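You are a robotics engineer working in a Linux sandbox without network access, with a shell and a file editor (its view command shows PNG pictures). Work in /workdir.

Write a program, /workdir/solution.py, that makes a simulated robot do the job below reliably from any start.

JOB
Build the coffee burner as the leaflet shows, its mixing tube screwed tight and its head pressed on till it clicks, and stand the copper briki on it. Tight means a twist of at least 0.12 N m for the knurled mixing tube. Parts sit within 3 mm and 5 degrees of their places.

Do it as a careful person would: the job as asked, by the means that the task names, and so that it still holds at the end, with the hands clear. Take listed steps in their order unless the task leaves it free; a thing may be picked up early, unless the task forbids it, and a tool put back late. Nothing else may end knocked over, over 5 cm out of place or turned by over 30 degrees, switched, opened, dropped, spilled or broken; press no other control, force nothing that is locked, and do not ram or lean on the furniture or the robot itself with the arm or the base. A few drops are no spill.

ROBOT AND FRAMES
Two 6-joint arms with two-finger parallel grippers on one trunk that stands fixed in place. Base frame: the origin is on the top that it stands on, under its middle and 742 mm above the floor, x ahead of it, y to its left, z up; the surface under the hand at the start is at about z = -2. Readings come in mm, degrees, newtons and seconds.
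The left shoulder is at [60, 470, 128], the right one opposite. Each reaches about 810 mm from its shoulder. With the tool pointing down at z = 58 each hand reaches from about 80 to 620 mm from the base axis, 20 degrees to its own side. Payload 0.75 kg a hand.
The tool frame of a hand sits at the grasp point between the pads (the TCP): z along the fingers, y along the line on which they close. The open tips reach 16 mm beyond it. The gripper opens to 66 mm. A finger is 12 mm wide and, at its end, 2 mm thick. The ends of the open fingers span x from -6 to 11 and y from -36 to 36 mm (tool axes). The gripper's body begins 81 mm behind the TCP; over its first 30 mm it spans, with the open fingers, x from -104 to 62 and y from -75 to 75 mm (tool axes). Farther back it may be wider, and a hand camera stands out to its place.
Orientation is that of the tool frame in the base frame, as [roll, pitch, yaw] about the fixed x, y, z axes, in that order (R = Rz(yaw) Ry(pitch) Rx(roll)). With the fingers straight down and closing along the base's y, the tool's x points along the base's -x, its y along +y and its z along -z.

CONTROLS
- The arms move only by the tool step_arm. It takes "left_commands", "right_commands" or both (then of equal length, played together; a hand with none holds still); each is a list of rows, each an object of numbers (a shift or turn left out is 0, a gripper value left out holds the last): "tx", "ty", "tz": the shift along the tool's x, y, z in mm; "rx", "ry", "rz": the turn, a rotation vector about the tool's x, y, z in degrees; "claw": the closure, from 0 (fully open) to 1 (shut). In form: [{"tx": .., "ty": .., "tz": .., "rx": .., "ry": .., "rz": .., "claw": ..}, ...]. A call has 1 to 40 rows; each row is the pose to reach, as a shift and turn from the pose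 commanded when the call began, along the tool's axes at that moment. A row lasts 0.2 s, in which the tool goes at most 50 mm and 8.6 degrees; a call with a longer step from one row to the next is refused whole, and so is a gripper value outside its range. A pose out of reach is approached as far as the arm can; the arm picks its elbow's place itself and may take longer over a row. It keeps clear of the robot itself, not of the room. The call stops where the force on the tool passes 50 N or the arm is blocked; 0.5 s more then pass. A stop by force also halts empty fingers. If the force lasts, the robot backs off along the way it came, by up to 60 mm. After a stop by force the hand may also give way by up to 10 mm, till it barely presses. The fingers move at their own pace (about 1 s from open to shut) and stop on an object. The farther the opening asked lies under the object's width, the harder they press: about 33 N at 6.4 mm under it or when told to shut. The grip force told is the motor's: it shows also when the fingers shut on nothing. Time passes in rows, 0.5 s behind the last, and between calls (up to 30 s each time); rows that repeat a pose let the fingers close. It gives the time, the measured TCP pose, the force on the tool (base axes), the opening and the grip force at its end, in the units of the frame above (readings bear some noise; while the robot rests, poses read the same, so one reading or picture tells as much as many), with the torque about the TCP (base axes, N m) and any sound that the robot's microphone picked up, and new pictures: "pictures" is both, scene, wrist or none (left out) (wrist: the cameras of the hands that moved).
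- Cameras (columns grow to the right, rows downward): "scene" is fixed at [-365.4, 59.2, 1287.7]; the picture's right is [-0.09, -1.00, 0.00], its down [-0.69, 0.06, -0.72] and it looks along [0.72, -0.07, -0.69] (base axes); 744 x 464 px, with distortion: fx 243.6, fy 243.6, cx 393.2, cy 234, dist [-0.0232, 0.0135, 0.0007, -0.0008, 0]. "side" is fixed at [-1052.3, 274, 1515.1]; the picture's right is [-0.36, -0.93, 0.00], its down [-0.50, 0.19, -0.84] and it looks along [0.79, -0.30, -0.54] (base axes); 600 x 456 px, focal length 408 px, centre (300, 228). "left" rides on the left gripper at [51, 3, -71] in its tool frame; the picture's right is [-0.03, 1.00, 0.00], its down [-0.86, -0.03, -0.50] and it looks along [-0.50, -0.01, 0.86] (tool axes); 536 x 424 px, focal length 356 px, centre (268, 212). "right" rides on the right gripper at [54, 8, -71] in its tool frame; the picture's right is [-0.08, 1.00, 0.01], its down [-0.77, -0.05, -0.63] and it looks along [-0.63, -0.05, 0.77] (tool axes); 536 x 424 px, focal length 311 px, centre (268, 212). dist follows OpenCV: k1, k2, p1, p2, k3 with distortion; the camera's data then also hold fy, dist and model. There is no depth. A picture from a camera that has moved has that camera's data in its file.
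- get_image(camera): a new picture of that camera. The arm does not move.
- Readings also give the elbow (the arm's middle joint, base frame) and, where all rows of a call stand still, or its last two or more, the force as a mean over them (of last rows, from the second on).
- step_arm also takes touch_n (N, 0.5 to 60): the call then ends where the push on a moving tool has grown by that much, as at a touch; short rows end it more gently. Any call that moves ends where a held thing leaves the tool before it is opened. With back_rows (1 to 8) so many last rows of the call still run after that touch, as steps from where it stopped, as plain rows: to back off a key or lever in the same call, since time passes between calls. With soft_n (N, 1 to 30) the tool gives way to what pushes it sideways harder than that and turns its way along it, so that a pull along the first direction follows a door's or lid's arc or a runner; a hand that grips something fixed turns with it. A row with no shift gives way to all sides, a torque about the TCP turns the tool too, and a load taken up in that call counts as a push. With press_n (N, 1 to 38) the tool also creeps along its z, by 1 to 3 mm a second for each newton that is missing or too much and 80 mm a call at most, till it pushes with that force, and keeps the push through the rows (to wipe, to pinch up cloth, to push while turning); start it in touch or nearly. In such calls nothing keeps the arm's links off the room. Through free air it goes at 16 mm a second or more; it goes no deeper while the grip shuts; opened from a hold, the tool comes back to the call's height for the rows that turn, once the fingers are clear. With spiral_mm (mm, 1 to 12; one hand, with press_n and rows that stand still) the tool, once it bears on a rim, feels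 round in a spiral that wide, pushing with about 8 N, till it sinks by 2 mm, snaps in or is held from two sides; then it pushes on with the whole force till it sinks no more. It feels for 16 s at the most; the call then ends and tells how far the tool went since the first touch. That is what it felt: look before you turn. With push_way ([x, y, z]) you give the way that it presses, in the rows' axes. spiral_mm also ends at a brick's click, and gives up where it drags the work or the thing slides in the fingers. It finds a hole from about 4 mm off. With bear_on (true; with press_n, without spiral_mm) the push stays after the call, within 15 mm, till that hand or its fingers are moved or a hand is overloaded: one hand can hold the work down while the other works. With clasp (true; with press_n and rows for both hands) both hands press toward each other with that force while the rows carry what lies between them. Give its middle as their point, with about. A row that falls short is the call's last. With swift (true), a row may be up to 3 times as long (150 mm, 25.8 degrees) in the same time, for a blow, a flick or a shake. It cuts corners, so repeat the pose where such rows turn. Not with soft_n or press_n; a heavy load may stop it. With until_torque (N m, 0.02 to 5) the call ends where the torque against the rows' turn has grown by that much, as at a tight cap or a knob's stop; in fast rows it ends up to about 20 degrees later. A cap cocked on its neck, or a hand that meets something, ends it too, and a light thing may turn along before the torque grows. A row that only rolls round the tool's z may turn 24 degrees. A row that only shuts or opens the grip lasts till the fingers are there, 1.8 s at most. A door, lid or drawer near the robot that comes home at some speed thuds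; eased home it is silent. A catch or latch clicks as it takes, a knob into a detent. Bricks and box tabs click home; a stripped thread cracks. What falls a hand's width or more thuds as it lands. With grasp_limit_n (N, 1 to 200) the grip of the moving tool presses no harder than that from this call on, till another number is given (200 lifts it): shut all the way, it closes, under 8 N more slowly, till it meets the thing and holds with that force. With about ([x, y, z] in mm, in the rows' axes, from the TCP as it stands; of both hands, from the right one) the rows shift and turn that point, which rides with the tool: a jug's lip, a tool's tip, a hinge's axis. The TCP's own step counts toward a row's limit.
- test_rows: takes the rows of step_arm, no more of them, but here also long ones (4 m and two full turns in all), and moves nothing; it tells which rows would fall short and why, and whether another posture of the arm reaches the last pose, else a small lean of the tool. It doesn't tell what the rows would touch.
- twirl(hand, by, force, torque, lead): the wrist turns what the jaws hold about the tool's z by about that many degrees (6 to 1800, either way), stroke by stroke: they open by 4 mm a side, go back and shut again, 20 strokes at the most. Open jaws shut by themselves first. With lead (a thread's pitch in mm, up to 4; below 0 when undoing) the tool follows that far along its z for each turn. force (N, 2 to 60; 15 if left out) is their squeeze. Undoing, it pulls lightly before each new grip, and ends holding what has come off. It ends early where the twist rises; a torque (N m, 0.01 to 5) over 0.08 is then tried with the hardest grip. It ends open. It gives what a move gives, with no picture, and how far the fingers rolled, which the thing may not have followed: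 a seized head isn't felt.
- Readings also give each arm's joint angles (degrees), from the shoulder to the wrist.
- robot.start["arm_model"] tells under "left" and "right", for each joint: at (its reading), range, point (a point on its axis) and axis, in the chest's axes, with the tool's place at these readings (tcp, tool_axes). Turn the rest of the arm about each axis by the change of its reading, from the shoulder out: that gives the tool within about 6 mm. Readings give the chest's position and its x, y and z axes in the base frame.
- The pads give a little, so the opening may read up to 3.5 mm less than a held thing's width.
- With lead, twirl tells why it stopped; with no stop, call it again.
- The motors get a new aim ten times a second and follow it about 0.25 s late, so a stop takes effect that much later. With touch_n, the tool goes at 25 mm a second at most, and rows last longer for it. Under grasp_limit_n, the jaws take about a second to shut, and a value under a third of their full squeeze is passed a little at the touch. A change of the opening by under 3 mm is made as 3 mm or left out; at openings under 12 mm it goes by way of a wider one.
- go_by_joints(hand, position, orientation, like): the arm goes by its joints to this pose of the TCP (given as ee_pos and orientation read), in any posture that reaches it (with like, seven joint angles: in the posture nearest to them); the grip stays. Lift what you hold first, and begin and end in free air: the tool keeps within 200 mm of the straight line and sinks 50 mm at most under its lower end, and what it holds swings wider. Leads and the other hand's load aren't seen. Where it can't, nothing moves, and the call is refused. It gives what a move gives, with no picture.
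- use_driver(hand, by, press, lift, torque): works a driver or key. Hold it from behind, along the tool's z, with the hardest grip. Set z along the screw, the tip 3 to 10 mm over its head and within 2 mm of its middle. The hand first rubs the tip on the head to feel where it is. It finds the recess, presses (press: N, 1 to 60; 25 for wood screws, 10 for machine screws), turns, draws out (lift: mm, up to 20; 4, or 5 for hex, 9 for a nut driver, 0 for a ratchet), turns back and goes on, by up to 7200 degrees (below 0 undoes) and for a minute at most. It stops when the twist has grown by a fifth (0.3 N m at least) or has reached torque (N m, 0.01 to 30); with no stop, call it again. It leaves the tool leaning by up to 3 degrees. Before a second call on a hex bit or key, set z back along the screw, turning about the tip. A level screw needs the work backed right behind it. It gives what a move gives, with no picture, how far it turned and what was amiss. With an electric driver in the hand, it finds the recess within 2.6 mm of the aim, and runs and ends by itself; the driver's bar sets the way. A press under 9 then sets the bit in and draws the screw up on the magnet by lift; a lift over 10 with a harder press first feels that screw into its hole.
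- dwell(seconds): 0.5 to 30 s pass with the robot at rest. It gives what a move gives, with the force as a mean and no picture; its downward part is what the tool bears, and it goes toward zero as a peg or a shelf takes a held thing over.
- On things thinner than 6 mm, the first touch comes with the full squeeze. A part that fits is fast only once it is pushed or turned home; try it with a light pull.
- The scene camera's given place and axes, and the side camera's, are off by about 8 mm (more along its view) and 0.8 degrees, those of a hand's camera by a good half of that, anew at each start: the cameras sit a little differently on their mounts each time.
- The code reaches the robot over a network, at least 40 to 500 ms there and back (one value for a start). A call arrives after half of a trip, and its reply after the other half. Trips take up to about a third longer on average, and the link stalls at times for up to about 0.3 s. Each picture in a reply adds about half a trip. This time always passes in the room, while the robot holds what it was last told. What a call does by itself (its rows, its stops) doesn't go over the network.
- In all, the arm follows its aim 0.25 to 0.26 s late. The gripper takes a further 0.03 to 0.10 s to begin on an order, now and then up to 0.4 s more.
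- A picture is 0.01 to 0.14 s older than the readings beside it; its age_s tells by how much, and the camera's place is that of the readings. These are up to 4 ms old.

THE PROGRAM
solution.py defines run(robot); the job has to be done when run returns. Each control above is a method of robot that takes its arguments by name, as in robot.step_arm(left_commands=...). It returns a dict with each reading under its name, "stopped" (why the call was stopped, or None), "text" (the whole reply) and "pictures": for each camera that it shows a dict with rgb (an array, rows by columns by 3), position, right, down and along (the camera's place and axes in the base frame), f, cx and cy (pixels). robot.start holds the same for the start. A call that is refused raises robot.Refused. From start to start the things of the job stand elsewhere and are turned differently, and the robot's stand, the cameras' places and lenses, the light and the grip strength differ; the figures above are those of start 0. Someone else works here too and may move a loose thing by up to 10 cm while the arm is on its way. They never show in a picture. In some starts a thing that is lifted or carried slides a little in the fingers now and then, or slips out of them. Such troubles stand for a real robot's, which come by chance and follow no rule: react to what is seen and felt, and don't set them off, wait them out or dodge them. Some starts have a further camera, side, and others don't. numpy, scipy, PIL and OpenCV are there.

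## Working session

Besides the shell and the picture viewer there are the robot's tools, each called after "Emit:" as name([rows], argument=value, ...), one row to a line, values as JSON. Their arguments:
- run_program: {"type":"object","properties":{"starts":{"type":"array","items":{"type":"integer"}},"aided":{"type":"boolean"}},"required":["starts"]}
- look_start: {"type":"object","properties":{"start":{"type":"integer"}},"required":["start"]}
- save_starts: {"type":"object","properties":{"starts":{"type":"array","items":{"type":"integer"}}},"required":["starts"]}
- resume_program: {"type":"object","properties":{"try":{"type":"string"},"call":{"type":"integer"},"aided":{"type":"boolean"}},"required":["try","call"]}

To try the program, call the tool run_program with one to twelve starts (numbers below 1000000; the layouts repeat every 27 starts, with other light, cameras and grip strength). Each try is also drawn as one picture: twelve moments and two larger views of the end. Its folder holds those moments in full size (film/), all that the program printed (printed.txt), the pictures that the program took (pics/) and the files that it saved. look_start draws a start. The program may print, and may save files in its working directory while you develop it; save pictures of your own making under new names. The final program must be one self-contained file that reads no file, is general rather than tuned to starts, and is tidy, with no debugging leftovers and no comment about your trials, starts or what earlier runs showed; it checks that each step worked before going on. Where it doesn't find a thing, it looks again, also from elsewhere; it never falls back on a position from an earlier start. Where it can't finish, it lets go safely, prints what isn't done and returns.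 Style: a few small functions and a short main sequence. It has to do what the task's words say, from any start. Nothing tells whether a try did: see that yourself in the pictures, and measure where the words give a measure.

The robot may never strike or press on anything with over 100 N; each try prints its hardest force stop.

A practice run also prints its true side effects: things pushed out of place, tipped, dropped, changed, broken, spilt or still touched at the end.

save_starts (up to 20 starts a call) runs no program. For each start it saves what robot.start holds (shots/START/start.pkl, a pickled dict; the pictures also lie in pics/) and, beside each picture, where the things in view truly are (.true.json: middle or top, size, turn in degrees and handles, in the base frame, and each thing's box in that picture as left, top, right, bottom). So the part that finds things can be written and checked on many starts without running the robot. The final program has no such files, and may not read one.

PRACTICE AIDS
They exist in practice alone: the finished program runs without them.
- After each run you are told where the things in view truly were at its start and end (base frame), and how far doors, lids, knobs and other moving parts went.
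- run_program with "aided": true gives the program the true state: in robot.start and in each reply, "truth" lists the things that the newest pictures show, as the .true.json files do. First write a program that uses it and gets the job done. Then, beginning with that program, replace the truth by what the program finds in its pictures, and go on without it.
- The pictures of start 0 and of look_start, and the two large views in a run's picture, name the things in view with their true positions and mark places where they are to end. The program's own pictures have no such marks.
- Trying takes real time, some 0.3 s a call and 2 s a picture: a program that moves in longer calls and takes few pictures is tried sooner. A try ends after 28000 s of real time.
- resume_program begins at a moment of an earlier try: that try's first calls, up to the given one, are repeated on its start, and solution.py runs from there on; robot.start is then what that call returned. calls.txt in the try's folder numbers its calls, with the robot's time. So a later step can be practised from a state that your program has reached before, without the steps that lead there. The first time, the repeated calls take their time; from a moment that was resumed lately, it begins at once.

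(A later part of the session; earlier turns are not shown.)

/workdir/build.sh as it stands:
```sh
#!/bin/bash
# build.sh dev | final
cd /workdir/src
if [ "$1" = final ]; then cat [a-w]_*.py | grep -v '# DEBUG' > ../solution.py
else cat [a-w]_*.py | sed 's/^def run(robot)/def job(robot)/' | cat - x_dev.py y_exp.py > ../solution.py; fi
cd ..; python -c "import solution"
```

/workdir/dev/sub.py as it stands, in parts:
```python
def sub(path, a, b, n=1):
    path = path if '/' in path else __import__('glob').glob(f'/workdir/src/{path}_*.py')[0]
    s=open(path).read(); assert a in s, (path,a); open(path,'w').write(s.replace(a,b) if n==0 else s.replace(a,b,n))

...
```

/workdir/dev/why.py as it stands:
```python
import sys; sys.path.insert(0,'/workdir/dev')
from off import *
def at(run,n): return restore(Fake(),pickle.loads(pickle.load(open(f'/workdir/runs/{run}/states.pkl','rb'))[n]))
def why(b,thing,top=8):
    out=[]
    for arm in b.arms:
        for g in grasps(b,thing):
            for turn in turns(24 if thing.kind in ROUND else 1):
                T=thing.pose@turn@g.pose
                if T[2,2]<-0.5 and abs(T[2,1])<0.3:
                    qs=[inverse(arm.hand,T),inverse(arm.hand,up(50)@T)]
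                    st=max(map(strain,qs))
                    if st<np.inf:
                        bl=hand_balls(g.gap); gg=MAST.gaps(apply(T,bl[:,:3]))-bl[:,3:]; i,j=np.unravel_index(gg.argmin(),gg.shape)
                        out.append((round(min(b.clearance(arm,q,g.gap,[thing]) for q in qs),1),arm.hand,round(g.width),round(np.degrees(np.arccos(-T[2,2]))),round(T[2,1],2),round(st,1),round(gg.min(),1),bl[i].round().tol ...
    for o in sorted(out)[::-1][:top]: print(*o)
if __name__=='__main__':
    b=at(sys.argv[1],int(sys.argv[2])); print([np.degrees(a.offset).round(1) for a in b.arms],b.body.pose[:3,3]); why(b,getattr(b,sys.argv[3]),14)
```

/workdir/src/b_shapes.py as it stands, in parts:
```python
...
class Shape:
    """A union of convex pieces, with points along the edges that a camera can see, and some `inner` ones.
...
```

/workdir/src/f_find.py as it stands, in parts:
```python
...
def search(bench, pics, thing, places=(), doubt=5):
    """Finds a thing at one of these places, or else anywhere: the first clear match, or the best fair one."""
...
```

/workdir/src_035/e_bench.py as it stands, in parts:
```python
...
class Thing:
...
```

```bash
cd /workdir; cat src/f_find.py
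```

```text
# ---------------------------------------------------------------- finding things

Looks = namedtuple('Looks', 'tint girth levels ways good sure')
WHITE, DARK, BRASS, COPPER = (-1, 0, 2), (-1, 0, 0.3), (0.5, 0.4, -1), (1, -0.5, -0.5)
ON_SIDE = [turn @ rot('y', np.pi / 2) @ up(-20) for turn in turns(16)]
ON_FACE = [turn @ rot('x', s * np.pi / 2) @ up(-40) for turn in turns(24) for s in (1, -1)]
ON_HANDLE = [turn @ rot('x', s * 1.6) @ rot('z', s * -0.21) @ up(-30) for turn in turns(16) for s in (1, -1)]
# For each kind: the weights of red, green and blue that set it off from the table, the widest patch of that tint
# (pixels) and the heights at which to seek it, the ways in which it may rest on the table, and the shares of its
# outline that make a good match and a sure one.
LOOKS = {'body': Looks(WHITE, 401, [91], turns(16), 0.45, 0.54),
         'leaflet': Looks(WHITE, 601, [5], [rot('z', angle) for angle in np.linspace(-0.9, 0.9, 37)], 0, 0),
         'briki': Looks(COPPER, 201, [10, 35, 50], turns(16) + ON_HANDLE, 0.45, 0.57),
         'cap': Looks(DARK, 71, [10], turns(1), 0.55, 0.72),
         'head': Looks(WHITE, 71, [14], turns(1), 0.42, 0.56),
         'rack': Looks(DARK, 41, [30, 48, 66], turns(36), 0.45, 0.57),
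         'tube': Looks(BRASS, 61, [11], ON_SIDE, 0.42, 0.58),
         'rest': Looks(DARK, 31, [2], ON_FACE, 0.55, 0.75)}
GRID = box(range(-140, 560, 4), range(-560, 560, 4), [0]).reshape(-1, 280, 3)
LOOKOUTS = [(10, 160, 320), (45, 160, 320), (80, 160, 320), (112, 160, 320),
            (106, 270, 290), (82, 340, 280), (62, 340, 280), (40, 270, 300)]


def survey(bench, arm):
    """Pictures of the arm's half of the table from high above it, each time from somewhat other places."""
    pics = []
    if not arm.held:
        arm.set_opening(OPEN)
    for lookout in LOOKOUTS:
        bench.travel(arm, overhead(arm.hand, *lookout) + bench.rng.uniform(-1, 1, 6) * (0.08, 0, 0, 0, 0, 0.3))
        pics.append(arm.picture())
    return pics


def table_tone(pics):
    """The colour that fills most of the space between the arms."""
    tones = []
    for pic in pics:
        pixels = pic.project(apply(inv(pic.pose), box(range(0, 350, 20), range(-340, 340, 20), [0])))
        tones.append(sample(pic.colour, pixels)[sample(pic.free, pixels, cv2.INTER_NEAREST) > 0])
    return np.median(np.vstack(tones), 0)


def resting(thing, way):
    return up(-apply(way, thing.shape.corners)[:, 2].min()) @ way


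def tint_field(bench, pics, thing, *unmasked):
    """A function that tells how much the thing's tint stands out at points in space, on average over the pictures."""
    looks, layers = LOOKS[thing.kind], []
    for pic in pics:
        scene = bench.scene(pic.arm, pic.pose, thing, *unmasked)
        free = pic.without([apply(T, piece) for shape, T in scene for piece in shape.pieces])
        tint = ((pic.colour - pic.arm.table_tone) @ np.float32(looks.tint)).clip(0)
        layers.append((pic, inv(pic.pose), free, cv2.morphologyEx(tint, cv2.MORPH_TOPHAT, np.ones([looks.girth] * 2))))

    def field(points):
        total, count = 0, 0.3
        for pic, back, free, tint in layers:
            seen = apply(back, points)
            pixels = pic.project(seen)
            weight = sample(free, pixels, cv2.INTER_NEAREST) * (400 / norm(seen, axis=2)) ** 2
            total, count = total + weight * sample(tint, pixels), count + weight
        return total / count

    return field


def likelihood(thing, points):
    """A thing is sought first near where it was last known to be, or else between the arms."""
    if thing.pose is None:
        return 1 / (1 + (points[..., 1] / 500) ** 6)
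    return 0.2 + 0.8 / (1 + (norm((points - thing.pose[:3, 3])[..., :2], axis=-1) / 220) ** 4)


def table_poses(bench, pics, thing):
    """For the three spots on the table where the thing's sections stand out most: its poses, the likeliest first."""
    shape, looks, field = thing.shape, LOOKS[thing.kind], tint_field(bench, pics, thing)
    ways = [resting(thing, way) for way in looks.ways]
    ring = 12 + 0.15 * (shape.high - shape.low)[:2].min()
    reach = int(norm(apply(ways[0], shape.corners)[:, :2], axis=1).max() + ring) // 4 * 4
    steps, scores = range(-reach, reach + 1, 4), np.zeros((len(ways), *GRID.shape[:2]))
    for height in bench.size * np.array(looks.levels):
        tint = field(GRID + (bench.table + height) * UP)
        for way, score in zip(ways, scores):
            points = apply(inv(way), box(steps, steps, [height]))
            gap = np.where(points[:, 0] < 80, shape.gaps(points).min(1), np.inf).reshape(len(steps), -1)
            inside, around = gap < 2, (gap > 4) & (gap < ring)
            score += cv2.filter2D(tint, -1, inside / max(1, inside.sum()) - around / around.sum(), borderType=cv2.BORDER_CONSTANT)
    scores *= likelihood(thing, GRID)
    for _ in range(3):
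        near = norm(GRID - GRID.reshape(-1, 3)[scores.max(0).argmax()], axis=2) < 20
        spots, best = GRID[near][scores[:, near].argmax(1)], scores[:, near].max(1)
        print('      tint', round(best.max() / len(looks.levels), 1))  # DEBUG
        yield [frame(spots[k] + bench.table * UP) @ ways[k] for k in np.argsort(-best)]
        scores[:, cv2.dilate(near.astype(np.uint8), np.ones((7, 7))) > 0] = -np.inf


def odd_poses(bench, pics, thing, under):
    """The same for a thing that lies on or leans against another: poses of any tilt, jostled till they fit."""
    field, rng, inner = tint_field(bench, pics, thing, under), bench.rng, thing.shape.inner
    space = np.vstack([GRID + (bench.table + height) * UP for height in range(2, 70, 8)])
    weight = likelihood(thing, space)
    if under is bench.body:
        space, weight = space + 93 * bench.size * UP, norm((space - under.pose[:3, 3])[..., :2], axis=2) < 60
    scores = cv2.blur(field(space), (5, 5)) * weight
    for _ in range(3):
        spot = space.reshape(-1, 3)[scores.argmax()]
        poses, best = np.c_[np.tile(spot, (150, 1)), rng.normal(0, 2, (150, 3))], np.zeros(150)
        for step in np.geomspace(10, 0.4, 200):
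            new = poses + rng.normal(0, step, poses.shape) * np.repeat([1, 0.05], 3)
            fits = field((inner - inner.mean(0)) @ Rotation.from_rotvec(-new[:, 3:]).as_matrix() + new[:, None, :3])
            better = fits.mean(1) > best
            poses[better], best[better] = new[better], fits[better].mean(1)
        print('      odd tint', round(scores.max(), 1), round(best.max(), 1))  # DEBUG
        yield [frame(p[:3], p[3:]) @ frame(-inner.mean(0)) for p in poses[np.argsort(-best)[:8]]]
        scores[norm(space - spot, axis=2) < 60] = 0


def sight(bench, pic, camera, thing, pose):
    """The share of a thing's outline that this picture would show with the camera at another pose."""
    T = inv(camera) @ pose
    seen = outline(thing.shape, pic, T, bench.scene(pic.arm, camera, thing))[0]
    return len(seen) / len(thing.shape.edges(inv(T)[:3, 3])[0])


def darkness(pic, thing, pose):
    """For a black part, how well it stands out darkly from its surroundings at this pose (0 to 1)."""
    pixels = pic.project(apply(inv(pic.pose) @ pose, thing.shape.inner))
    around = pixels + 20 * np.array([turn[:2, 0] for turn in turns(len(pixels))])
    inside, outside = [((sample(pic.colour, p) - pic.arm.table_tone) @ DARK > 25).mean() for p in (pixels, around)]
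    return min(1, inside + 0.25, 1.8 - 1.3 * outside) if thing.kind in ('rest', 'cap') else 1


def plausibility(bench, thing, pose):
    """Lower for a pot rest at a pose inside something else or far from where it was, as dark edges may mimic one."""
    points = apply(pose, thing.shape.inner)
    gaps = np.min([t.shape.gaps(apply(inv(t.pose), points)).min(1) for t in bench.others(thing) if not t.lost], 0)
    return (gaps > -3).mean() * likelihood(thing, pose[:3, 3]) ** 0.4 if thing.kind == 'rest' else 1


def best_match(bench, pics, thing, poses, doubt):
    """Fits these poses at one spot to the pictures that show it best. Gives the best mean score and its pose."""
    shares = np.array([np.mean([sight(bench, pic, pic.pose, thing, pose) for pose in poses[::5]]) for pic in pics])
    order = np.argsort(-shares ** 2 / [apart(pic.pose, poses[0]) for pic in pics])
    pics = [pics[k] for k in order if shares[k] > 0.5 * shares.max()]
    if shares.max() < 0.2:
        return 0, poses[0]

    def rate(pose, count):
        middle = frame(apply(pose, thing.shape.pieces[0].mean(0)))
        cov = spread(pose, (doubt, doubt, doubt / 3, doubt / 500, doubt / 500, 0.13), middle)
        fits = [bench.match(pic, thing, pose, cov) for pic in pics[:count]]
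        best = max(fits, key=lambda f: f[2])[0]
        level = frame((*best[:2, 3], pose[2, 3]), unframe(best @ inv(pose))[3:] * UP) @ frame(-pose[:3, 3]) @ pose
        scores = [score * darkness(pic, thing, T) for pic, (T, _, score) in zip(pics, fits)]
        return np.mean(scores) * plausibility(bench, thing, level), level

    finalists = sorted((rate(pose, 2) for pose in poses), key=lambda r: -r[0])[:5]
    return max((rate(pose, 5) for _, pose in finalists), key=lambda r: r[0])


def search(bench, pics, thing, places=(), doubt=5):
    """Finds a thing at one of these places, or else anywhere: the first clear match, or the best fair one."""
    looks, best = LOOKS[thing.kind], (0, None)
    fallen = thing.taken_from is not None or thing.kind == 'rest'
    odd = [odd_poses(bench, pics, thing, under) for under in (bench.rack, bench.body) if fallen]
    for poses in chain([[pose] for pose in places if pose is not None], table_poses(bench, pics, thing), *odd):
        found = best_match(bench, pics, thing, poses, doubt)
        print('   search', thing.kind, round(found[0], 2), found[1][:3, 3], found[1][2, :3])  # DEBUG
        best = max(best, found, key=lambda match: match[0])
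        if best[0] > looks.sure:
            break
    if best[0] < looks.good - 0.08:
        raise Trouble(f'the {thing.kind} is not found')
    thing.lost = False
    bench.set_pose(thing, best[1])


def find_knob(bench, pics):
    """Turns the body's pose by quarter turns till its dark knob is on the side where the pictures show it."""
    def contrast(pic, pose):
        across = bench.size * box((67, 71), (-10, 0, 10), [81.5])
        pixels = pic.project(apply(inv(pic.pose) @ pose @ rot('z', -np.pi / 4), across))
        left, knob, right = sample(pic.colour, pixels).reshape(2, 3, 3).mean((0, 2))
        return max(0, min(left, right) - knob) * sample(pic.free, pixels, cv2.INTER_NEAREST).all()

    poses = [bench.body.pose @ turn for turn in turns(4)]
    print('   knob', [round(sum(contrast(pic, pose) for pic in pics)) for pose in poses])  # DEBUG
    bench.set_pose(bench.body, max(poses, key=lambda pose: sum(contrast(pic, pose) for pic in pics)))


def look(bench, pic, thing, sigmas, axes=None):
    """Updates a thing's pose from a picture or, if that does not show it well, from others taken nearby."""
    arm, middle, failed = pic.arm, apply(thing.pose, thing.shape.pieces[0].mean(0)), []
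    enough, face = (0.35, UP / 110) if thing is bench.body else (0.8, thing.pose[:3, 1] / 60)

    def merit(q):
        camera = forward(arm.hand, q) @ arm.eye
        face_on = abs((camera[:3, 3] - middle) @ face) if thing.kind in ('body', 'rest') else 1
        novelty = min([1] + [apart(camera, other) / 100 for other in failed])
        return min(1, face_on, sight(bench, pic, camera, thing, thing.pose) / enough) * novelty

    while len(failed) < 3:
        if failed or merit(arm.q) < 0.6:
            postures = bench.viewpoints(arm, middle, (150, 220), 0.25)
            bench.travel(arm, max(postures or [arm.q], key=lambda q: merit(q) - 0.12 * unlike(q, arm.q)))
            pic = arm.picture()
        pose, _, score = bench.match(pic, thing, thing.pose, spread(thing.pose, sigmas, axes))
        print(f'   #{pic.n} look', thing.kind, round(score, 2), pose[:3, 3] - thing.pose[:3, 3], np.degrees(unframe(pose @ inv(thing.pose))[3:]), round(merit(arm.q), 2))  # DEBUG
        if score > LOOKS[thing.kind].good:
            bench.set_pose(thing, pose)
            return pic
        failed.append(pic.pose)
    thing.lost = True
    raise Trouble(f'the {thing.kind} is not seen where it should be')


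def look_for_neck(bench, pic):
    """Turns the tube's pose end for end if that fits the picture clearly better."""
    tube = bench.tube
    poses = tube.pose, tube.pose @ up(34 * bench.size) @ rot('x', np.pi)
    (as_thought, _), (turned, pose) = [best_match(bench, [pic], tube, [pose], 3) for pose in poses]
    print('   neck', round(as_thought, 2), round(turned, 2))  # DEBUG
    if turned > as_thought + 0.08:
        tube.pose = pose


def look_in_hand(bench, pic):
    """Sees how the held thing has settled between the fingers."""
    thing = pic.arm.held
    covs = [spread(thing.pose, (1.5, 0.4, slide, 0.008, turn, 0.03), pic.arm.pose @ up(8))
            for slide, turn in ((1.5, 0.025), (6, 0.06))]
    settled, slid = [bench.match(pic, thing, thing.pose, cov) for cov in covs]
    pose, _, score = slid if slid[2] > settled[2] + 0.075 else settled
    print(f'   #{pic.n} in hand', thing.kind, round(score, 2), pose[:3, 3] - thing.pose[:3, 3], np.degrees(unframe(pose @ inv(thing.pose))[3:]))  # DEBUG
    if score > 0.25:
        bench.set_pose(thing, pose)


def look_at_body(bench, pic, turn=0.04):
    return look(bench, pic, bench.body, (4, 4, 1, 0.003, 0.003, turn), bench.body.pose @ up(100))


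def look_from_above(bench, arm):
    """Looks at the body from as nearly straight above as the arm can."""
    top = apply(bench.body.pose, 95 * UP)
    postures = bench.viewpoints(arm, top, (240, 300)) or [arm.q]
    bench.travel(arm, min(postures, key=lambda q: norm((forward(arm.hand, q) @ arm.eye)[:2, 3] - top[:2])))
    return look_at_body(bench, arm.picture(), 0.15)


def find_rack(bench, pics):
    """Finds the rack together with the pot rests that stand in it."""
    rack, racked = bench.rack, [rest for rest in bench.rests if rest.slot is not None]
    whole = Thing('rack', Shape(rack.shape.pieces + [p + rest.slot for rest in racked for p in rest.shape.pieces], step=3))
    for rest in racked:
        rest.pose = None
    search(bench, pics, whole, [rack.pose])
    rack.pose, rack.lost = whole.pose, False
    for rest in racked:
        rest.pose = rack.pose @ frame(rest.slot)


def find_lost(bench):
    """Searches the table for all that is not known to be in its place."""
    if not any(thing.lost for thing in bench.kit):
        return
    pics = bench.overview or [pic for arm in bench.arms for pic in survey(bench, arm)]
    bench.overview = []
    bench.rack.lost |= any(rest.lost for rest in bench.rests)
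    for thing in [thing for thing in bench.kit if thing.lost]:
        if thing is bench.rack:
            find_rack(bench, pics)
        else:
            search(bench, pics, thing, [thing.pose, thing.taken_from] + [pose for pose, _ in sockets_for(bench, thing)])
        if thing is bench.body:
            find_knob(bench, pics)
    report(bench, pics)  # DEBUG


def get_bearings(bench):
    """Looks over the table, finds the body and calibrates the cameras and the arms."""
    pics = []
    for arm in bench.arms:
        own = survey(bench, arm)
        calibrate_eye(arm, own)
        arm.table_tone = table_tone(own)
        pics += own
    search(bench, pics, bench.body, doubt=18)
    bench.leaflet.pose = next(table_poses(bench, pics, bench.leaflet))[0]
    find_knob(bench, pics + calibrate(bench))
    bench.leaflet.pose = next(table_poses(bench, pics, bench.leaflet))[0]
    for rest, y in zip(bench.rests, (-54, -18, 18, 54)):
        rest.slot = bench.size * np.array([0, y, 5])
    for thing in bench.kit:
        thing.lost = thing.pose is None and thing.slot is None
    bench.overview = pics
```

```bash
cd /workdir; cat src/g_plan.py src/i_main.py src/y_exp.py
```

```text
# ---------------------------------------------------------------- choosing the next move

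Grasp = namedtuple('Grasp', 'pose width gap cost')  # pose: the tool in the part's frame; gap: the opening before
Move = namedtuple('Move', 'cost arm grasp start goal seat')  # seat: the goal in the body's frame, or None

BRUSH = -5  # how far a hand that has to put something down may be in the way of its neighbours
ROUND = ('tube', 'head', 'cap')
LEANS = [0, 12, -12, 25, -25, 41, -41, 49, -49]
STEEP = [70, -70, 90, -90, 110, -110, 130, -130]
# The ways to take each part, at size 1: the width between the pads, the point between them, how far the finger
# tips reach past that point, the sides to take it from, the leans about the closing line, the play and a cost.
GRIPS = dict(
    tube=[(22, (0, 0, 20), 7, turns(1), LEANS + STEEP, 14, 0),
          (22, (0, 0, 20), 5, turns(1), LEANS, 10, 2),
          (40, (0, 0, 20), 7, [rot('x', np.pi / 2), rot('x', -np.pi / 2)], [0], 12, 2)],
    head=[(42.4, (0, 0, 8.5), 4.5, turns(1), LEANS, 14, 0)],
    cap=[(43.6, (0, 0, 10.4), 4.5, turns(1), LEANS, 14, 0)],
    rest=[(42.5, (-14.5, 0, 66), 10, turns(4)[1::2], LEANS, 10, 0),
          (4, (0, 0, 60), 8, turns(2), LEANS, 12, 2.5),
          (4, (0, 0, 60), 3, turns(2), LEANS[5:], 12, 7),
          (14, (0, 0, 42), 5, turns(4)[1::2], LEANS[3:], 12, 5),
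          (14, (0, 0, 42), -2.6, turns(4)[1::2], LEANS[5:], 12, 7),
          (14, (0, 0, 42), -0.4, turns(4)[1::2], STEEP, 12, 7)],
    briki=[(52, (0, 0, 61.5), 11, turns(16), LEANS, 18, 0)])


def grasps(bench, thing):
    for width, point, past, sides, leans, play, cost in GRIPS[thing.kind]:
        gap = min(OPEN, width * bench.size + play)
        balls = hand_balls(gap)
        for side, lean in product(sides, np.radians(leans)):
            pose = frame(bench.size * np.array(point)) @ side @ rot('y', np.pi + lean) @ frame(past * UP - TIP)
            if (thing.shape.gaps(apply(pose, balls[:, :3])).min(1) - balls[:, 3]).min() > 2:
                yield Grasp(pose, width * bench.size, gap, cost)


def present_grasp(arm):
    return Grasp(inv(arm.hold), arm.opening, arm.gap, 0)


def tip_height(thing, pose, tool, opening):
    """How far the finger tips stay above what a thing at this pose rests on."""
    return apply(tool, np.vstack(fingers(opening)))[:, 2].min() - apply(pose, thing.shape.corners)[:, 2].min()


def stance(bench, arm, grasp, thing, pose):
    """The cost of bringing a grasp down on a thing at this pose, and the pose, turned to suit if the thing is round."""
    options = []
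    for turn in turns(24 if thing.kind in ROUND else 1):
        T = pose @ turn @ grasp.pose
        if T[2, 2] < -0.62 and tip_height(thing, pose @ turn, T, grasp.gap) > -1:
            qs = [inverse(arm.hand, T), inverse(arm.hand, up(50) @ T)]
            options.append((max(map(strain, qs)) + 2 * np.arccos(min(1, -T[2, 2])) ** 2, pose @ turn, qs))
    best = np.inf, pose
    for cost, pose, qs in sorted(options, key=lambda option: option[0]):
        if cost + 0.3 < best[0]:
            gap = min(bench.room(arm, q, thing, grasp.gap) for q in qs)
            if gap > (BRUSH if arm.held else 0.5):
                best = min(best, (cost + (3 / gap if gap > 1 else 5 - 2 * gap), pose), key=lambda option: option[0])
    return best[0] + grasp.cost / 2, best[1]


def free_spots(bench, thing):
    """Clear places on the table between the arms."""
    spots = box(np.arange(50, 301, 50), np.arange(-300, 301, 50), [bench.table])
    room = np.min([t.shape.gaps(apply(inv(t.pose), spots + z * UP)).min(1)
                   for t in bench.others(thing) for z in (5, 70)], 0)
    return [frame(spot) for spot in spots[room > 50]]


def free_sockets(bench):
    seats = [turn @ frame(bench.size * np.array([50, 0, 89.7])) for turn in turns(4)]
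    return [seat for seat in seats if all(rest.seat is None or apart(rest.seat, seat) > 10 for rest in bench.rests)]


def sockets_for(bench, thing):
    return [(bench.body.pose @ seat, seat) for seat in free_sockets(bench) if thing.kind == 'rest']


def table_places(bench, thing):
    ways = dict(tube=turns(1) + ON_SIDE[::3], briki=turns(4), rest=ON_FACE[::7]).get(thing.kind, turns(1))
    places = [(spot @ resting(thing, way), None) for spot in free_spots(bench, thing) for way in ways]
    return places[::3] if thing.kind == 'rest' else places


def next_move(bench, thing, seat):
    """The first move of the easiest way to bring a thing to its seat, by two stopovers at most."""
    keys = [(arm, present_grasp(arm)) for arm in bench.arms if arm.held]
    holding = bool(keys)
    keys += product(bench.arms, grasps(bench, thing))

    def weigh(pose):
        costs, poses = zip(*[stance(bench, arm, grasp, thing, pose) for arm, grasp in keys])
        return np.array(costs), poses

    first, starts = (np.where(np.arange(len(keys)), np.inf, 0), [thing.pose]) if holding else weigh(thing.pose)
    first = first + [sum(3 for hand, T in thing.misses if hand == a.hand and norm(T - g.pose) < 3) for a, g in keys]
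    places, tables, sockets = [], [], sockets_for(bench, thing)
    for more, enough in (([(bench.body.pose @ seat, seat)], 8), (sockets, 25), (table_places(bench, thing), 0)):
        places += more
        tables += [weigh(pose) for pose, _ in more]
        costs = np.array([table[0] for table in tables])
        hops = (costs[:, None] + costs).min(2) + 3
        total = first + costs + np.r_[0, np.minimum(hops[0], (hops + hops[0]).min(1))[1:]][:, None]
        if more and total.min() < enough or first.min() == np.inf:
            break
    place, key = np.unravel_index(total.argmin(), total.shape)
    return Move(total.min(), *keys[key], starts[key], tables[place][1][key], places[place][1])


def next_rest(bench):
    """The hardest free socket, while the others can still serve as stopovers, and the rest that suits it best."""
    rests, sockets = [rest for rest in bench.rests if rest.seat is None], free_sockets(bench)
    costs = np.array([[next_move(bench, rest, seat).cost for rest in rests] for seat in sockets])
    hardest = np.where(np.isfinite(costs), costs, 0).max(1).argmax()
    return rests[costs[hardest].argmin()], sockets[hardest]


def best_drag(bench, thing):
    """The arm, the tool's pose in the thing's frame and the shift that best draw a thing into the open."""
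    points, rng, options = apply(thing.pose, thing.shape.inner), bench.rng, []

    def crowding(shift):
        gaps = [min(t.shape.gaps(apply(inv(t.pose), points + share * shift + UP)).min() for t in bench.others(thing))
                for share in (0.2, 0.5, 1)]
        outward = norm(((points.mean(0) + shift)[:2] - (190, 0)) * (1, 0.3))
        return outward / 20 - min(gaps[2], 40) / 5 - 3 * min(*gaps, 0)

    for shift in sorted([70 * way[:3, 0] for way in turns(16)], key=crowding)[:5]:
        cost = crowding(shift)
        for arm, point in product(bench.arms, points):
            spin, lean = rng.uniform((0, -0.6), (2 * np.pi, 0.6))
            tool = frame(point + 4 * UP) @ rot('z', spin) @ rot('y', np.pi + lean) @ frame(-TIP)
            qs = [inverse(arm.hand, frame(step) @ tool) for step in (45 * UP, 0 * UP, shift / 2, shift)]
            if max(map(strain, qs)) < 3:
                gap = min(bench.room(arm, q, thing, 0) for q in qs)
                if gap > 2:
                    options.append((cost + 30 / gap + abs(lean) + rng.normal(), arm, inv(thing.pose) @ tool, shift))
    if not options:
        raise Trouble(f'the {thing.kind} is out of reach')
    return min(options, key=lambda option: option[0])[1:]


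def roll_range(bench, arm):
    """The longest free run of the last joint's angles with the hand upright on the tube."""
    q, runs = inverse(arm.hand, bench.body.pose @ up(116 * bench.size) @ rot('y', np.pi)), [[]]
    for q[5] in np.radians(np.arange(-150, 151, 10)):
        above = inverse(arm.hand, up(45) @ forward(arm.hand, q))
        if all(strain(p) < np.inf and bench.clearance(arm, p, 36, [bench.tube, bench.head]) > 4 for p in (q, above)):
            runs[-1].append(q[5])
        else:
            runs.append([])
    return max(runs, key=len)


def upright_hand(bench):
    """The arm that works best straight over the burner, and the angles to which its last joint can go there."""
    arm, rolls = max([(arm, roll_range(bench, arm)) for arm in bench.arms],
                     key=lambda option: len(option[1]) - norm(shoulder(option[0].hand) - bench.body.pose[:3, 3]) / 30)
    if len(rolls) < 6:
        raise Trouble('no hand has room over the burner')
    return arm, rolls


# ---------------------------------------------------------------- the job

def persist(bench, step):
    """Does a step. After a mishap it backs off, finds what has gone astray and tries again."""
    for attempt in range(12):
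        try:
            if attempt:
                back_off(bench)
                find_lost(bench)
            step(bench)
            return True
        except (Trouble, bench.arms[0].robot.Refused) as trouble:
            print('Mishap:', trouble)
            mishap(bench, attempt)  # DEBUG
    return False


def withdraw(bench):
    """Sets down what is still held and takes both hands clear."""
    for arm in sorted(bench.arms, key=lambda arm: -abs(arm.q[0])):
        if arm.held:
            set_down(bench, arm)
        bench.park(arm)


def run(robot):
    bench = Bench(robot)
    steps = [('find the body', get_bearings),
             ('find the parts', find_lost),
             ('screw the tube on tight', tighten),
             ('press the head on', press_head),
             ('lay the cap on', lambda b: mount(b, b.cap, up(131.5 * b.size))),
             *[(f'fit pot rest {n}', lambda b: mount(b, *next_rest(b))) for n in (1, 2, 3, 4)],
             ('find the knob', lambda b: find_knob(b, [look_from_above(b, b.arms[int(b.body.pose[1, 3] < 0)])])),
             ('stand the briki on', stand_briki)]
    while steps and persist(bench, steps[0][1]):
        steps.pop(0)
    persist(bench, withdraw)
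    print('Not done: ' + ', '.join(name for name, _ in steps) if steps else 'The burner is built and the briki is on it.')


RESUME = None
MAX_MISHAPS = 18
INJECT = {}
```

```bash
cd /workdir; cat src/h_skill.py; cat src/x_dev.py
```

```text
# ---------------------------------------------------------------- handling the parts

ENTRY = dict(tube=6.5, head=0, cap=7.5, rest=22, briki=0)  # how deep each part drops into its seat
TIGHT = 0.12  # N m


def descend(bench, arm, tool, across):
    bench.travel(arm, inverse(arm.hand, up(40) @ tool))
    for height, bound in ((18, 2.0), (4, across), (0, across)):
        arm.slide(up(height) @ tool)
        arm.settle(up(height) @ tool, 10 * UP, bound, 1 + height / 6)
    print('   #%d down' % arm.robot.n, unframe(inv(tool) @ arm.pose) * np.repeat([1, 57.3], 3))  # DEBUG


def land(arm, tool):
    """Sinks in small steps toward a tool pose till something bears the hand. Gives its height over that pose."""
    before, height = np.inf, arm.pose[2, 3] - tool[2, 3]
    while height < before - 0.6:
        if height < -8:
            raise Trouble(f'there is nothing under the {arm.hand} hand')
        arm.sink(np.clip(height + 1, 2, 6))
        before, height = height, arm.pose[2, 3] - tool[2, 3]
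        print('      #%d land' % arm.robot.n, round(height, 1), (arm.held.pose - tool @ arm.hold)[:2, 3] if arm.held else '')  # DEBUG
    return height


def grip(arm, thing, width):
    arm.set_opening(0)
    arm.grip = arm.opening
    print('   #%d grip' % arm.robot.n, arm.opening, round(arm.opening - width, 1))  # DEBUG
    if not max(1, width - 8) < arm.opening < width + 3:
        raise Trouble(f'the fingers did not close on the {thing.kind}')


def release(arm):
    """Takes the load off, opens as wide as before the grip and rises."""
    arm.press(0)
    arm.held = None
    arm.set_opening(arm.gap)
    arm.slide(up(40) @ arm.pose)


def look_down(bench, arm, thing, tool):
    """Takes the hand over a tool pose at a thing, and looks at the thing from there."""
    bench.travel(arm, inverse(arm.hand, up(45) @ tool))
    tilt = 0.008 if np.abs(thing.pose[2, :3]).max() > 0.998 else 0.03
    return look(bench, arm.picture(), thing, (5, 5, 2, tilt, tilt, 0.1))


def pick(bench, arm, thing, grasp):
    """Grips a thing, unless a last look shows that this grasp no longer suits. Tells whether it did."""
    planned, thing.seat = thing.pose, None
    arm.set_opening(grasp.gap)
    pic = look_down(bench, arm, thing, planned @ grasp.pose)
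    if thing is bench.tube:
        look_for_neck(bench, pic)
    tool, flat = thing.pose @ grasp.pose, tip_height(thing, planned, planned @ grasp.pose, grasp.gap) < 1.7
    q = inverse(arm.hand, up(4 * flat) @ tool)
    if apart(thing.pose, planned) > 8 or strain(q) == np.inf or bench.room(arm, q, thing) < 0:
        return False
    descend(bench, arm, up(4 * flat) @ tool, 1.0)
    if flat:
        land(arm, tool)
        thing.pose = up(tip_height(thing, thing.pose, arm.pose, arm.opening)) @ thing.pose
    grip(arm, thing, grasp.width)
    hold = inv(arm.pose) @ thing.pose
    hold[1, 3] -= (hold @ grasp.pose)[1, 3]
    arm.held, arm.hold, thing.taken_from, thing.slot = thing, hold, thing.pose, None
    return True


def hover(bench, arm, pose):
    """Joints that hold a thing at this pose. A pot rest, which would merge with its dark socket, is held aside."""
    for shift in product((25, 0), (28, -28), [0] * (arm.held.kind == 'rest')):
        q = inverse(arm.hand, pose @ frame(shift) @ inv(arm.hold))
        if strain(q) < 3 and bench.clearance(arm, q) > 8:
            return q
    return inverse(arm.hand, pose @ inv(arm.hold))


def carry(bench, arm, goal, seated):
    """Takes the held thing over its goal, sees how it is held and where the body is, and puts it down if it can."""
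    thing, seat = arm.held, inv(bench.body.pose) @ goal
    entry = ENTRY[thing.kind] * bench.size * seated
    for aside in (0, 2, -2, 3.5, -3.5):
        bench.travel(arm, hover(bench, arm, up(entry + 25) @ goal))
        pic = arm.picture()
        look_in_hand(bench, pic)
        if seated:
            last = look_at_body(bench, pic)
            if last is not pic:
                look_in_hand(bench, last)
            goal = bench.body.pose @ seat
        tool = goal @ inv(arm.hold)
        q = inverse(arm.hand, tool)
        if strain(q) == np.inf or bench.room(arm, q, thing) < BRUSH:
            return
        bench.travel(arm, inverse(arm.hand, up(entry + 25) @ tool))
        if feel_in(arm, frame(aside * np.cross(UP, tool[:3, 1])) @ goal, entry):
            return let_go(bench, arm, goal, seat if seated else None)
        arm.slide(up(25) @ arm.pose)
    raise Trouble(f'the {thing.kind} does not go into its seat')


def feel_in(arm, goal, entry):
    """Lowers the held thing toward a pose, wiggling it if it has so deep a way into a seat. Tells whether it got there."""
    tool = goal @ inv(arm.hold)
    arm.slide(up(entry + 4) @ tool)
    arm.settle(up(entry + 3.5) @ tool, arm.hold[:3, 3], 0.5, 2.2)
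    print('   #%d over' % arm.robot.n, arm.held.pose[:3, 3] - goal[:3, 3], np.degrees(unframe(arm.held.pose @ inv(goal))[3:]))  # DEBUG
    for radius in (0, 1.5, 2.5, 2.0):
        if radius:
            arm.wiggle(arm.held.pose[:3, 3], goal[:3, 3], radius)
        print('   sunk', radius)  # DEBUG
        height = land(arm, tool)
        if height < max(4, entry / 2 * (radius > 1.5)) or not entry:
            return True
        if height > entry / 2 and norm((arm.held.pose - goal)[:2, 3]) > 3:
            break
    return False


def let_go(bench, arm, pose, seat):
    thing = arm.held
    release(arm)
    thing.pose = pose
    if seat is not None:
        check_seat(bench, arm, thing, seat)


def check_seat(bench, arm, thing, seat):
    """Looks whether a part that was just let go sits where it belongs."""
    thing.seat = seat
    if bench.clearance(arm, arm.q, OPEN) > 3:
        arm.set_opening(OPEN)
    pic = look_from_above(bench, arm) if thing is bench.briki else look_at_body(bench, arm.picture(), 0.15)
    thing.seat = None
    look(bench, pic, thing, (2, 2, 2, 0.008, 0.008, 0.03) if thing is bench.briki else (2, 2, 2, 0.03, 0.03, 0.03))
    off = unframe(inv(bench.body.pose @ seat) @ thing.pose)
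    print('   seat', thing.kind, off * np.repeat([1, 57.3], 3))  # DEBUG
    if norm(off[:2]) > (7 if thing is bench.briki else 3) or abs(off[2]) > 6 or norm(off[3:5]) > 0.12 or abs(off[5]) > 0.2:
        raise Trouble(f'the {thing.kind} does not sit right')
    thing.seat = inv(bench.body.pose) @ thing.pose if thing is bench.briki else seat


def set_down(bench, arm):
    """Puts what the hand holds on a free spot of the table, the same way up as it was found."""
    thing = arm.held
    way = resting(thing, frame(turn=unframe(thing.taken_from)[3:]))
    options = [stance(bench, arm, present_grasp(arm), thing, spot @ turn @ way)
               for spot in free_spots(bench, thing) for turn in turns(4)]
    carry(bench, arm, min(options, key=lambda option: option[0])[1], False)


def drag(bench, thing):
    """Sets the shut finger tips on a thing and draws it into the open."""
    arm, hold, shift = best_drag(bench, thing)
    mark(bench, f'drag {thing.kind} {arm.hand} {apply(hold, TIP)} {shift}')  # DEBUG
    above = up(apply(thing.pose, thing.shape.corners)[:, 2].max() - apply(thing.pose @ hold, TIP)[2] + 6)
    look_down(bench, arm, thing, above @ thing.pose @ hold)
    arm.set_opening(0)
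    descend(bench, arm, above @ thing.pose @ hold, 1.5)
    land(arm, thing.pose @ hold)
    arm.slide(frame(shift - 2 * UP) @ arm.pose)
    arm.slide(up(45) @ arm.pose)


def mount(bench, thing, seat):
    """Brings a part to its seat, a pose in the body's frame."""
    for _ in range(8):
        if thing.seat is not None and apart(thing.seat, seat) < 10:
            return
        move = next_move(bench, thing, seat)
        mark(bench, f'{thing.kind} cost {move.cost:.1f} {move.arm.hand} lean {np.degrees(np.arccos(-move.grasp.pose[2, 2])):.0f} w {move.grasp.width:.1f} to {move.goal[:3, 3]}')  # DEBUG
        if move.cost == np.inf:
            thing.lost = True
            if move.arm.held:
                set_down(bench, move.arm)
            elif thing.slot is None and thing.seat is None:
                drag(bench, thing)
            raise Trouble(f'no grasp suited the {thing.kind} as it was')
        thing.misses.append((move.arm.hand, move.grasp.pose))
        thing.pose = move.start
        if not move.arm.held and pick(bench, move.arm, thing, move.grasp):
            move.arm.slide(up(45) @ move.arm.pose)
        if move.arm.held:
            carry(bench, move.arm, move.goal, move.seat is not None)
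        thing.misses.pop()
    raise Trouble(f'the {thing.kind} takes too many moves')


def come_over(bench, arm, roll, opening, height, tip):
    """Brings the point `tip` of the upright hand onto the burner's axis."""
    def tool():
        q = inverse(arm.hand, bench.body.pose @ up(height * bench.size) @ rot('y', np.pi))
        return forward(arm.hand, np.r_[q[:5], roll]) @ frame(-np.array(tip))

    arm.set_opening(opening)
    bench.travel(arm, inverse(arm.hand, up(45) @ tool()))
    look_at_body(bench, arm.picture(), 0.15)
    descend(bench, arm, tool(), 0.7)


def screw_stroke(arm, end, idle, force):
    """Turns the gripped tube, bearing down so that the body stays put. Gives the highest twist that it kept up."""
    floor, twists, heavy = arm.pose[2, 3] - 6, [0.05] * 4, 0
    arm.press(force)
    while arm.q[5] < end and arm.pose[2, 3] > floor and heavy < 14 and np.mean(twists[-4:]) < 0.28:
        level = max(np.mean(twists[-3:]), twists[-1] - 0.025)
        twists.append(arm.roll(0.02 if level > 0.1 else 0.07 if level > 0.045 else 0.17) - idle)
        heavy += level > 0.1
    print('      stroke', force, round(idle, 3), np.mean(twists[4:]).round(3), (100 * np.array(twists[-16:])).round().astype(int), len(twists), heavy, round(arm.pose[2, 3] - floor, 1))  # DEBUG
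    return np.convolve(twists, [0.25] * 4).max()


def tighten(bench):
    """Screws the tube down its stud till it takes far more than the asked twist, or clearly more again and again."""
    mount(bench, bench.tube, up(95 * bench.size))
    arm, rolls = upright_hand(bench)
    mark(bench, f'tighten {arm.hand} {len(rolls)}')  # DEBUG
    force, excess = 15, 0
    for _ in range(6 + 250 // len(rolls)):
        come_over(bench, arm, rolls[0], 36, 116, (0, 0, 0))
        idle = np.mean([arm.roll(0.025) for _ in range(9)][1:])
        grip(arm, bench.tube, 22 * bench.size)
        body, height = bench.body.pose, arm.pose[2, 3]
        twist = screw_stroke(arm, rolls[-1] - 0.17, idle, force)
        fingers_slid = arm.pose[2, 3] < height - 4
        release(arm)
        look_at_body(bench, arm.picture(), 0.2)
        body_turned = abs(unframe(inv(body) @ bench.body.pose)[5]) > 0.07
        force = np.clip(force + (6 if body_turned else -3 if fingers_slid else 0), 9, 27)
        excess = excess + twist - TIGHT if twist > TIGHT else 0
        if excess > 0.15:
            print('      tight ', round(idle, 3), excess)  # DEBUG
            bench.tube.seat = up(91.4 * bench.size)
            return
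    raise Trouble('the tube does not come tight')


def press_head(bench):
    """Sets the head on the tube's neck and presses it with the finger tips, ever harder, till it clicks."""
    mount(bench, bench.head, up(129 * bench.size))
    arm, rolls = upright_hand(bench)
    mark(bench, f'press {arm.hand} {len(rolls)}')  # DEBUG
    come_over(bench, arm, np.median(rolls), 16 * bench.size, 143, TIP)
    arm.sink(10)
    for force in (12, 20, 27, 33, 38, 42):
        clicked = any(a.clicked for a in bench.arms)
        r = arm.press(min(force, 20) if clicked else force)
        print('      press', force, r[arm.hand + '_force'], (inv(bench.body.pose) @ arm.pose @ up(15.5))[:3, 3] / bench.size)  # DEBUG
        if clicked:
            break
    arm.press(0)
    arm.slide(up(45) @ arm.pose)
    if not any(a.clicked for a in bench.arms):
        bench.head.seat = None
        raise Trouble('the head does not click on')
    bench.head.seat = up(124 * bench.size)


def stand_briki(bench):
    """Stands the briki on the pot rests and shifts it till it is central, its handle beside the knob."""
    briki, seat = bench.briki, up(158.9 * bench.size)
    for tolerance in (1.3, 1.5, 1.8, 2.1, 2.4):
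        mount(bench, briki, seat)
        shift = inv(briki.seat) @ seat
        if norm(shift[:2, 3]) < tolerance and abs(unframe(shift)[5]) < 0.05:
            return
        move = next_move(bench, briki, seat)
        mark(bench, f'briki nudge {move.cost:.1f} {move.arm.hand}')  # DEBUG
        if move.cost < np.inf and pick(bench, move.arm, briki, move.grasp):
            feel_in(move.arm, briki.taken_from @ shift, 0)
            let_go(bench, move.arm, briki.taken_from @ shift, seat)
    raise Trouble('the briki does not come to stand centrally')


def back_off(bench):
    """After a mishap: lets go of what is not being carried, and lifts the hands clear of what stopped them."""
    for arm in bench.arms:
        if arm.pose[2, 3] < 250:
            arm.press(0)
            if not arm.held and 1 < arm.opening < arm.gap - 3:
                arm.set_opening(arm.gap)
            ways = [(0, 0, 35), *bench.rng.uniform((-20, -20, 10), (20, 20, 30), (0 if arm.aim_known else 12, 3))]
            arm.slide(max([frame(way) @ arm.pose for way in ways],
                          key=lambda T: min(15, bench.clearance(arm, inverse(arm.hand, T))) + T[2, 3] / 5))


# ---------------------------------------------------------------- dev harness
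import pickle, os, time, traceback
_print, _out = print, []
def print(*a):
    _out.append(' '.join(map(str, a)))
    if str(a[0]).startswith(('Mishap', 'Not done', 'The burner', 'Traceback', 'calls')) or not BENCH or not isinstance(BENCH[0].arms[0].robot, Rec): _print(*a)
np.set_printoptions(precision=2, suppress=True, linewidth=200)


class Rec:
    def __init__(s, robot):
        s.robot, s.start, s.Refused, s.log, s.n, s.fits = robot, robot.start, robot.Refused, [], 0, []
        s.keep('start', {}, robot.start)

    def keep(s, name, kw, r):
        c = {k: v for k, v in r.items() if k != 'pictures'}
        c['pictures'] = {k: dict(p, rgb=cv2.imencode('.png', np.ascontiguousarray(p['rgb']))[1]) for k, p in r.get('pictures', {}).items()}
        s.log.append(dict(name=name, kw=kw, r=c, n=s.n))
        s.last = r

    def __getattr__(s, name):
        if name.startswith('__'): raise AttributeError(name)
        def call(**kw):
            if BENCH: STATES[s.n] = pickle.dumps(state(BENCH[0]))
            r = getattr(s.robot, name)(**kw)
            s.n += 1
            s.keep(name, kw, r)
            for l in r['text'].split('\n'):
                if l.startswith(('sound', 'heard')): print('   #%d' % s.n, l)
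            return r
        return call


def state(bench):
    things = [bench.body, bench.tube, bench.head, bench.cap, bench.briki, bench.rack, *bench.rests, bench.leaflet]
    return dict(size=bench.size, table=bench.table, things=[{k: v for k, v in t.__dict__.items() if k != 'shape'} for t in things],
                arms=[{k: (things.index(v) if k == 'held' and v else v) for k, v in a.__dict__.items() if k != 'robot'} for a in bench.arms])


def restore(robot, st):
    robot.start = dict(robot.start, pictures={h: dict(right=[1, 0, 0], down=[0, 1, 0], along=[0, 0, 1], position=[0, 0, 0]) for h in SIDE})
    bench = Bench(robot)
    bench.size, bench.table, bench.shapes = st['size'], st['table'], make_shapes(st['size'])
    things = [bench.body, bench.tube, bench.head, bench.cap, bench.briki, bench.rack, *bench.rests, bench.leaflet]
    for t, d in zip(things, st['things']):
        t.__dict__.update(d); t.shape = bench.shapes.get(t.kind, t.shape)
    for a, d in zip(bench.arms, st['arms']):
        a.__dict__.update(d); a.held = None if d['held'] is None else things[d['held']]
    return bench


def mark(bench, name):
    R = bench.arms[0].robot
    print(f'== #{R.n} {name}')


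BENCH, STATES = [], {}
_init = Bench.__init__
def init(self, robot):
    _init(self, robot); BENCH[:] = [self]
Bench.__init__ = init
_match = Bench.match
def match(self, pic, thing, guess, cov):
    r = _match(self, pic, thing, guess, cov)
    R = self.arms[0].robot
    R.fits.append(dict(n=pic.n, kind=thing.kind, cam=pic.pose, guess=guess, cov=cov, pose=r[0], score=r[2], size=self.size, opening=pic.opening, eye=pic.arm.eye,
                       others=[(t.kind, t.pose) for t in self.others(thing)]))
    return r
Bench.match = match
_picture = Arm.picture
def picture(self, *a):
    p = _picture(self, *a); p.n = self.robot.n
    return p
Arm.picture = picture


def mishap(bench, attempt):
    R = bench.arms[0].robot
    print('   !! #%d' % R.n, [l for l in R.last['text'].split('\n') if not l.startswith(('left_', 'right_', 'chest', 'time', 'head pan'))], [a.opening for a in bench.arms])
    R.mishaps = R.__dict__.get('mishaps', 0) + 1
    if R.mishaps > MAX_MISHAPS: raise RuntimeError('too many mishaps')


def report(bench, pics):
    R = bench.arms[0].robot
    tr = {}
    for e in R.log[pics[0].n - R.n - 1:]:
        for t in e['r'].get('truth', []): tr[t['name']] = t
    print('   truth', {k: (t['centre'], t['yaw'], t['tilt']) for k, t in tr.items()})


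def from_truth(bench, kinds=None, since=0):
    R = bench.arms[0].robot
    tr = {}
    for e in R.log[since:]:
        for t in e['r'].get('truth', []): tr[t['name']] = t
    s = bench.size
    for name, thing in (('burner body', bench.body), ('knurled mixing tube', bench.tube), ('burner head', bench.head), ('flame cap', bench.cap), ('copper briki', bench.briki), ('pot rest rack', bench.rack), ('leaflet', bench.leaflet)):
        if name not in tr or (kinds and thing.kind not in kinds): continue
        t = tr[name]
        T = frame((*t['centre'][:2], bench.table)) @ rot('z', np.radians(t['yaw']))
        if thing.kind == 'tube' and t['tilt'] > 45: T = T @ frame((-20 * s, 0, 11 * s)) @ rot('y', np.pi / 2)
        if thing.kind == 'briki': T = T @ frame((-40 * s, 0, 0))
        if thing.kind == 'leaflet': T = T @ rot('z', np.pi / 2) @ frame((-t['size'][1] / 2, 0, 0))
        thing.pose = T
        if thing.kind == 'rack':
            for k, r in enumerate(bench.rests): r.pose = T @ frame(s * np.array([0, 36 * (k - 1.5), 5]))


_rows = Arm.rows
def rows(self, aims, claw=None):
    """practice only: lets a carried thing fall, to exercise the recovery"""
    t = self.held
    if t and INJECT.get(t.kind, 0) > t.__dict__.setdefault('drops', np.random.default_rng(int(abs(t.pose[0, 3]) * 1e6)).random()) and claw is None:
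        rng = BENCH[0].__dict__.setdefault('r2', np.random.default_rng(int(abs(BENCH[0].size) * 1e9)))
        far = t.__dict__.setdefault('far', rng.uniform(22, 42) if rng.random() < 0.45 else rng.uniform(50, 190))
        d = [apart(forward(self.hand, a + self.offset + sag(self.q)) @ self.hold, t.taken_from) for a in aims]
        if max(d) > far:
            k = int(np.argmax(np.array(d) > far)); t.drops = t.__dict__.get('drops', 0) + 1; del t.far
            kick = inverse(self.hand, forward(self.hand, aims[k]) @ frame((rng.choice([-8, 8]), 0, 0), (0, rng.uniform(-0.12, 0.12), 0)))
            _rows(self, list(aims[:k + 1]) + [kick]); self.held = None
            _rows(self, [kick] * 2, 1 - self.gap / OPEN); r = _rows(self, [kick] * 3, 1)
            print('   #%d INJECTED' % self.robot.n, t.kind, round(far))
            t.lost = True
            raise Trouble('practice drop')
    return _rows(self, aims, claw)
Arm.rows = rows


def run(robot):
    R = Rec(robot)
    t0 = time.process_time()
    try:
        if RESUME:
            R.n, st = pickle.load(open(RESUME, 'rb')) if isinstance(RESUME, str) else (RESUME[1], pickle.loads(pickle.load(open(f'/workdir/runs/{RESUME[0]}/states.pkl', 'rb'))[RESUME[1]]))
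            experiment(restore(R, st))
        else:
            job(R)
    except Exception:
        print('Traceback', traceback.format_exc()[-500:])
    finally:
        print('calls', R.n, 'cpu', round(time.process_time() - t0))
        open('out.txt', 'w').write('\n'.join(_out))
        STATES[R.n] = pickle.dumps(state(BENCH[0])); pickle.dump(STATES, open('states.pkl', 'wb'))
        pickle.dump(R.log, open('log.pkl', 'wb')); pickle.dump(R.fits, open('fits.pkl', 'wb'))
```

```bash
cd /workdir; cat dev/sub.py; python - <<'E'
import sys; sys.path.insert(0,'dev')
from sub import sub
sub('f_find.py', """    whole = Thing('rack', Shape(rack.shape.pieces + [p + rest.slot for rest in racked for p in rest.shape.pieces], step=3))
    for rest in racked:
        rest.pose = None
    search(bench, pics, whole, [rack.pose])
""", """    pieces = rack.shape.pieces + [piece + rest.slot for rest in racked for piece in rest.shape.pieces]
    whole = Thing('rack', Shape(pieces, step=3), rack.pose)
    for rest in racked:
        rest.pose = None
    try:
        search(bench, pics, whole, [rack.pose])
    except Trouble:
        if rack.pose is None:
            raise
""")
sub('f_find.py', """    bench.rack.lost |= any(rest.lost for rest in bench.rests)
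""", """    bench.rack.lost |= any(rest.lost for rest in bench.rests) and any(rest.slot is not None for rest in bench.rests)
""")
E
./build.sh; cat dev/refind.py
```

```text
def sub(path, a, b, n=1):
    path = path if '/' in path else __import__('glob').glob(f'/workdir/src/{path}_*.py')[0]
    s=open(path).read(); assert a in s, (path,a); open(path,'w').write(s.replace(a,b) if n==0 else s.replace(a,b,n))

def between(f,a,b,new):
    import glob; p=glob.glob(f'/workdir/src/{f}_*.py')[0]; s=open(p).read(); i=s.index(a); j=s.index(b,i) if b else len(s); open(p,'w').write(s[:i]+new+s[j:])
"""refind.py glob: offline rerun of every later search"""
import sys,glob,time,re; sys.path.insert(0,'/workdir/dev')
from why import *
from err import NM,MID
S.print=lambda *a:S._out.append(' '.join(map(str,a))); S.report=lambda *a:0
from sh import show
ims=[]
for x in sys.argv[1:]:
    run=x.split(':')[0].replace('_','_start'); L=pickle.load(open(f'/workdir/runs/{run}/log.pkl','rb')); ST=pickle.load(open(f'/workdir/runs/{run}/states.pkl','rb'))
    ns=[int(l.split()[1][1:]) for l in open(f'/workdir/runs/{run}/out.txt') if l.startswith('   !!')]
    if ':' in x: ns=list(map(int,x.split(':')[1].split(',')))
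    for n in ns:
        pn=[e['n'] for e in L if n<e['n']<n+50 and e['name']=='get_image'][:16]
        if len(pn)<16: continue
        b=restore(Fake(),pickle.loads(ST[pn[-1]-1])); lost=[t for t in b.kit if t.lost]; P=b.overview=pics_of(run,b,pn[0],pn[-1]); tr=[t for p in b.overview for t in p.truth]; S._out.clear(); t0=time.time()
        try: find_lost(b)
        except Trouble as e: print(e)
        o=[]
        for t in lost:
            c=apply(t.pose,np.array(MID.get(t.kind,(0,0,56)))*b.size); o.append('%s d%.0f z%.0f'%(t.kind,min([999]+[norm(c-x['centre']) for x in tr if x['name']==NM.get(t.kind,'burner body')]),c[2]))
            for p in sorted(P,key=lambda p:-sight(b,p,p.pose,t,t.pose)**2/apart(p.pose,t.pose))[:3]:
                px=p.project(apply(inv(p.pose)@t.pose,t.shape.edges((inv(t.pose)@p.pose)[:3,3])[0])); m=px.mean(0); im=cv2.warpAffine(p.rgb,np.c_[np.eye(2)*2,150-2*m],(300,300))
                for q in (px-m)*2+150: cv2.circle(im,tuple(q.astype(int).tolist()),0,(255,0,255),-1)
                ims.append(im)
        print(run[-3:],n,*o,'/'.join(l.split()[2] for l in S._out if l.split()[0]=='search'),'%.0fs'%(time.time()-t0),flush=True)
show('a.png',ims,min(6,len(ims)))Traceback (most recent call last):
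  File "<stdin>", line 3, in <module>
  File "/workdir/dev/sub.py", line 2, in sub
    path = path if '/' in path else __import__('glob').glob(f'/workdir/src/{path}_*.py')[0]
                                    ~~~~~~~~~~~~~~~~~~~~~~~~~~~~~~~~~~~~~~~~~~~~~~~~~~~~^^^
IndexError: list index out of range
```

```bash
cd /workdir; python - <<'E'
import sys; sys.path.insert(0,'dev')
from sub import sub
sub('f', """    whole = Thing('rack', Shape(rack.shape.pieces + [p + rest.slot for rest in racked for p in rest.shape.pieces], step=3))
    for rest in racked:
        rest.pose = None
    search(bench, pics, whole, [rack.pose])
""", """    pieces = rack.shape.pieces + [piece + rest.slot for rest in racked for piece in rest.shape.pieces]
    whole = Thing('rack', Shape(pieces, step=3), rack.pose)
    for rest in racked:
        rest.pose = None
    try:
        search(bench, pics, whole, [rack.pose])
    except Trouble:
        if rack.pose is None:
            raise
""")
sub('f', """    bench.rack.lost |= any(rest.lost for rest in bench.rests)
""", """    bench.rack.lost |= any(rest.lost for rest in bench.rests) and any(rest.slot is not None for rest in bench.rests)
""")
E
./build.sh; timeout 500 python dev/refind.py 033_217:530 032_216:601
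```

```text
217 530 rest d5 z-3 0.16/0.0/0.18/0.92 10s
216 601 body d4 z52 rest d18 z-3 0.56/0.05/0.05/0.08/0.09/0.06/0.1/0.76 10s
```

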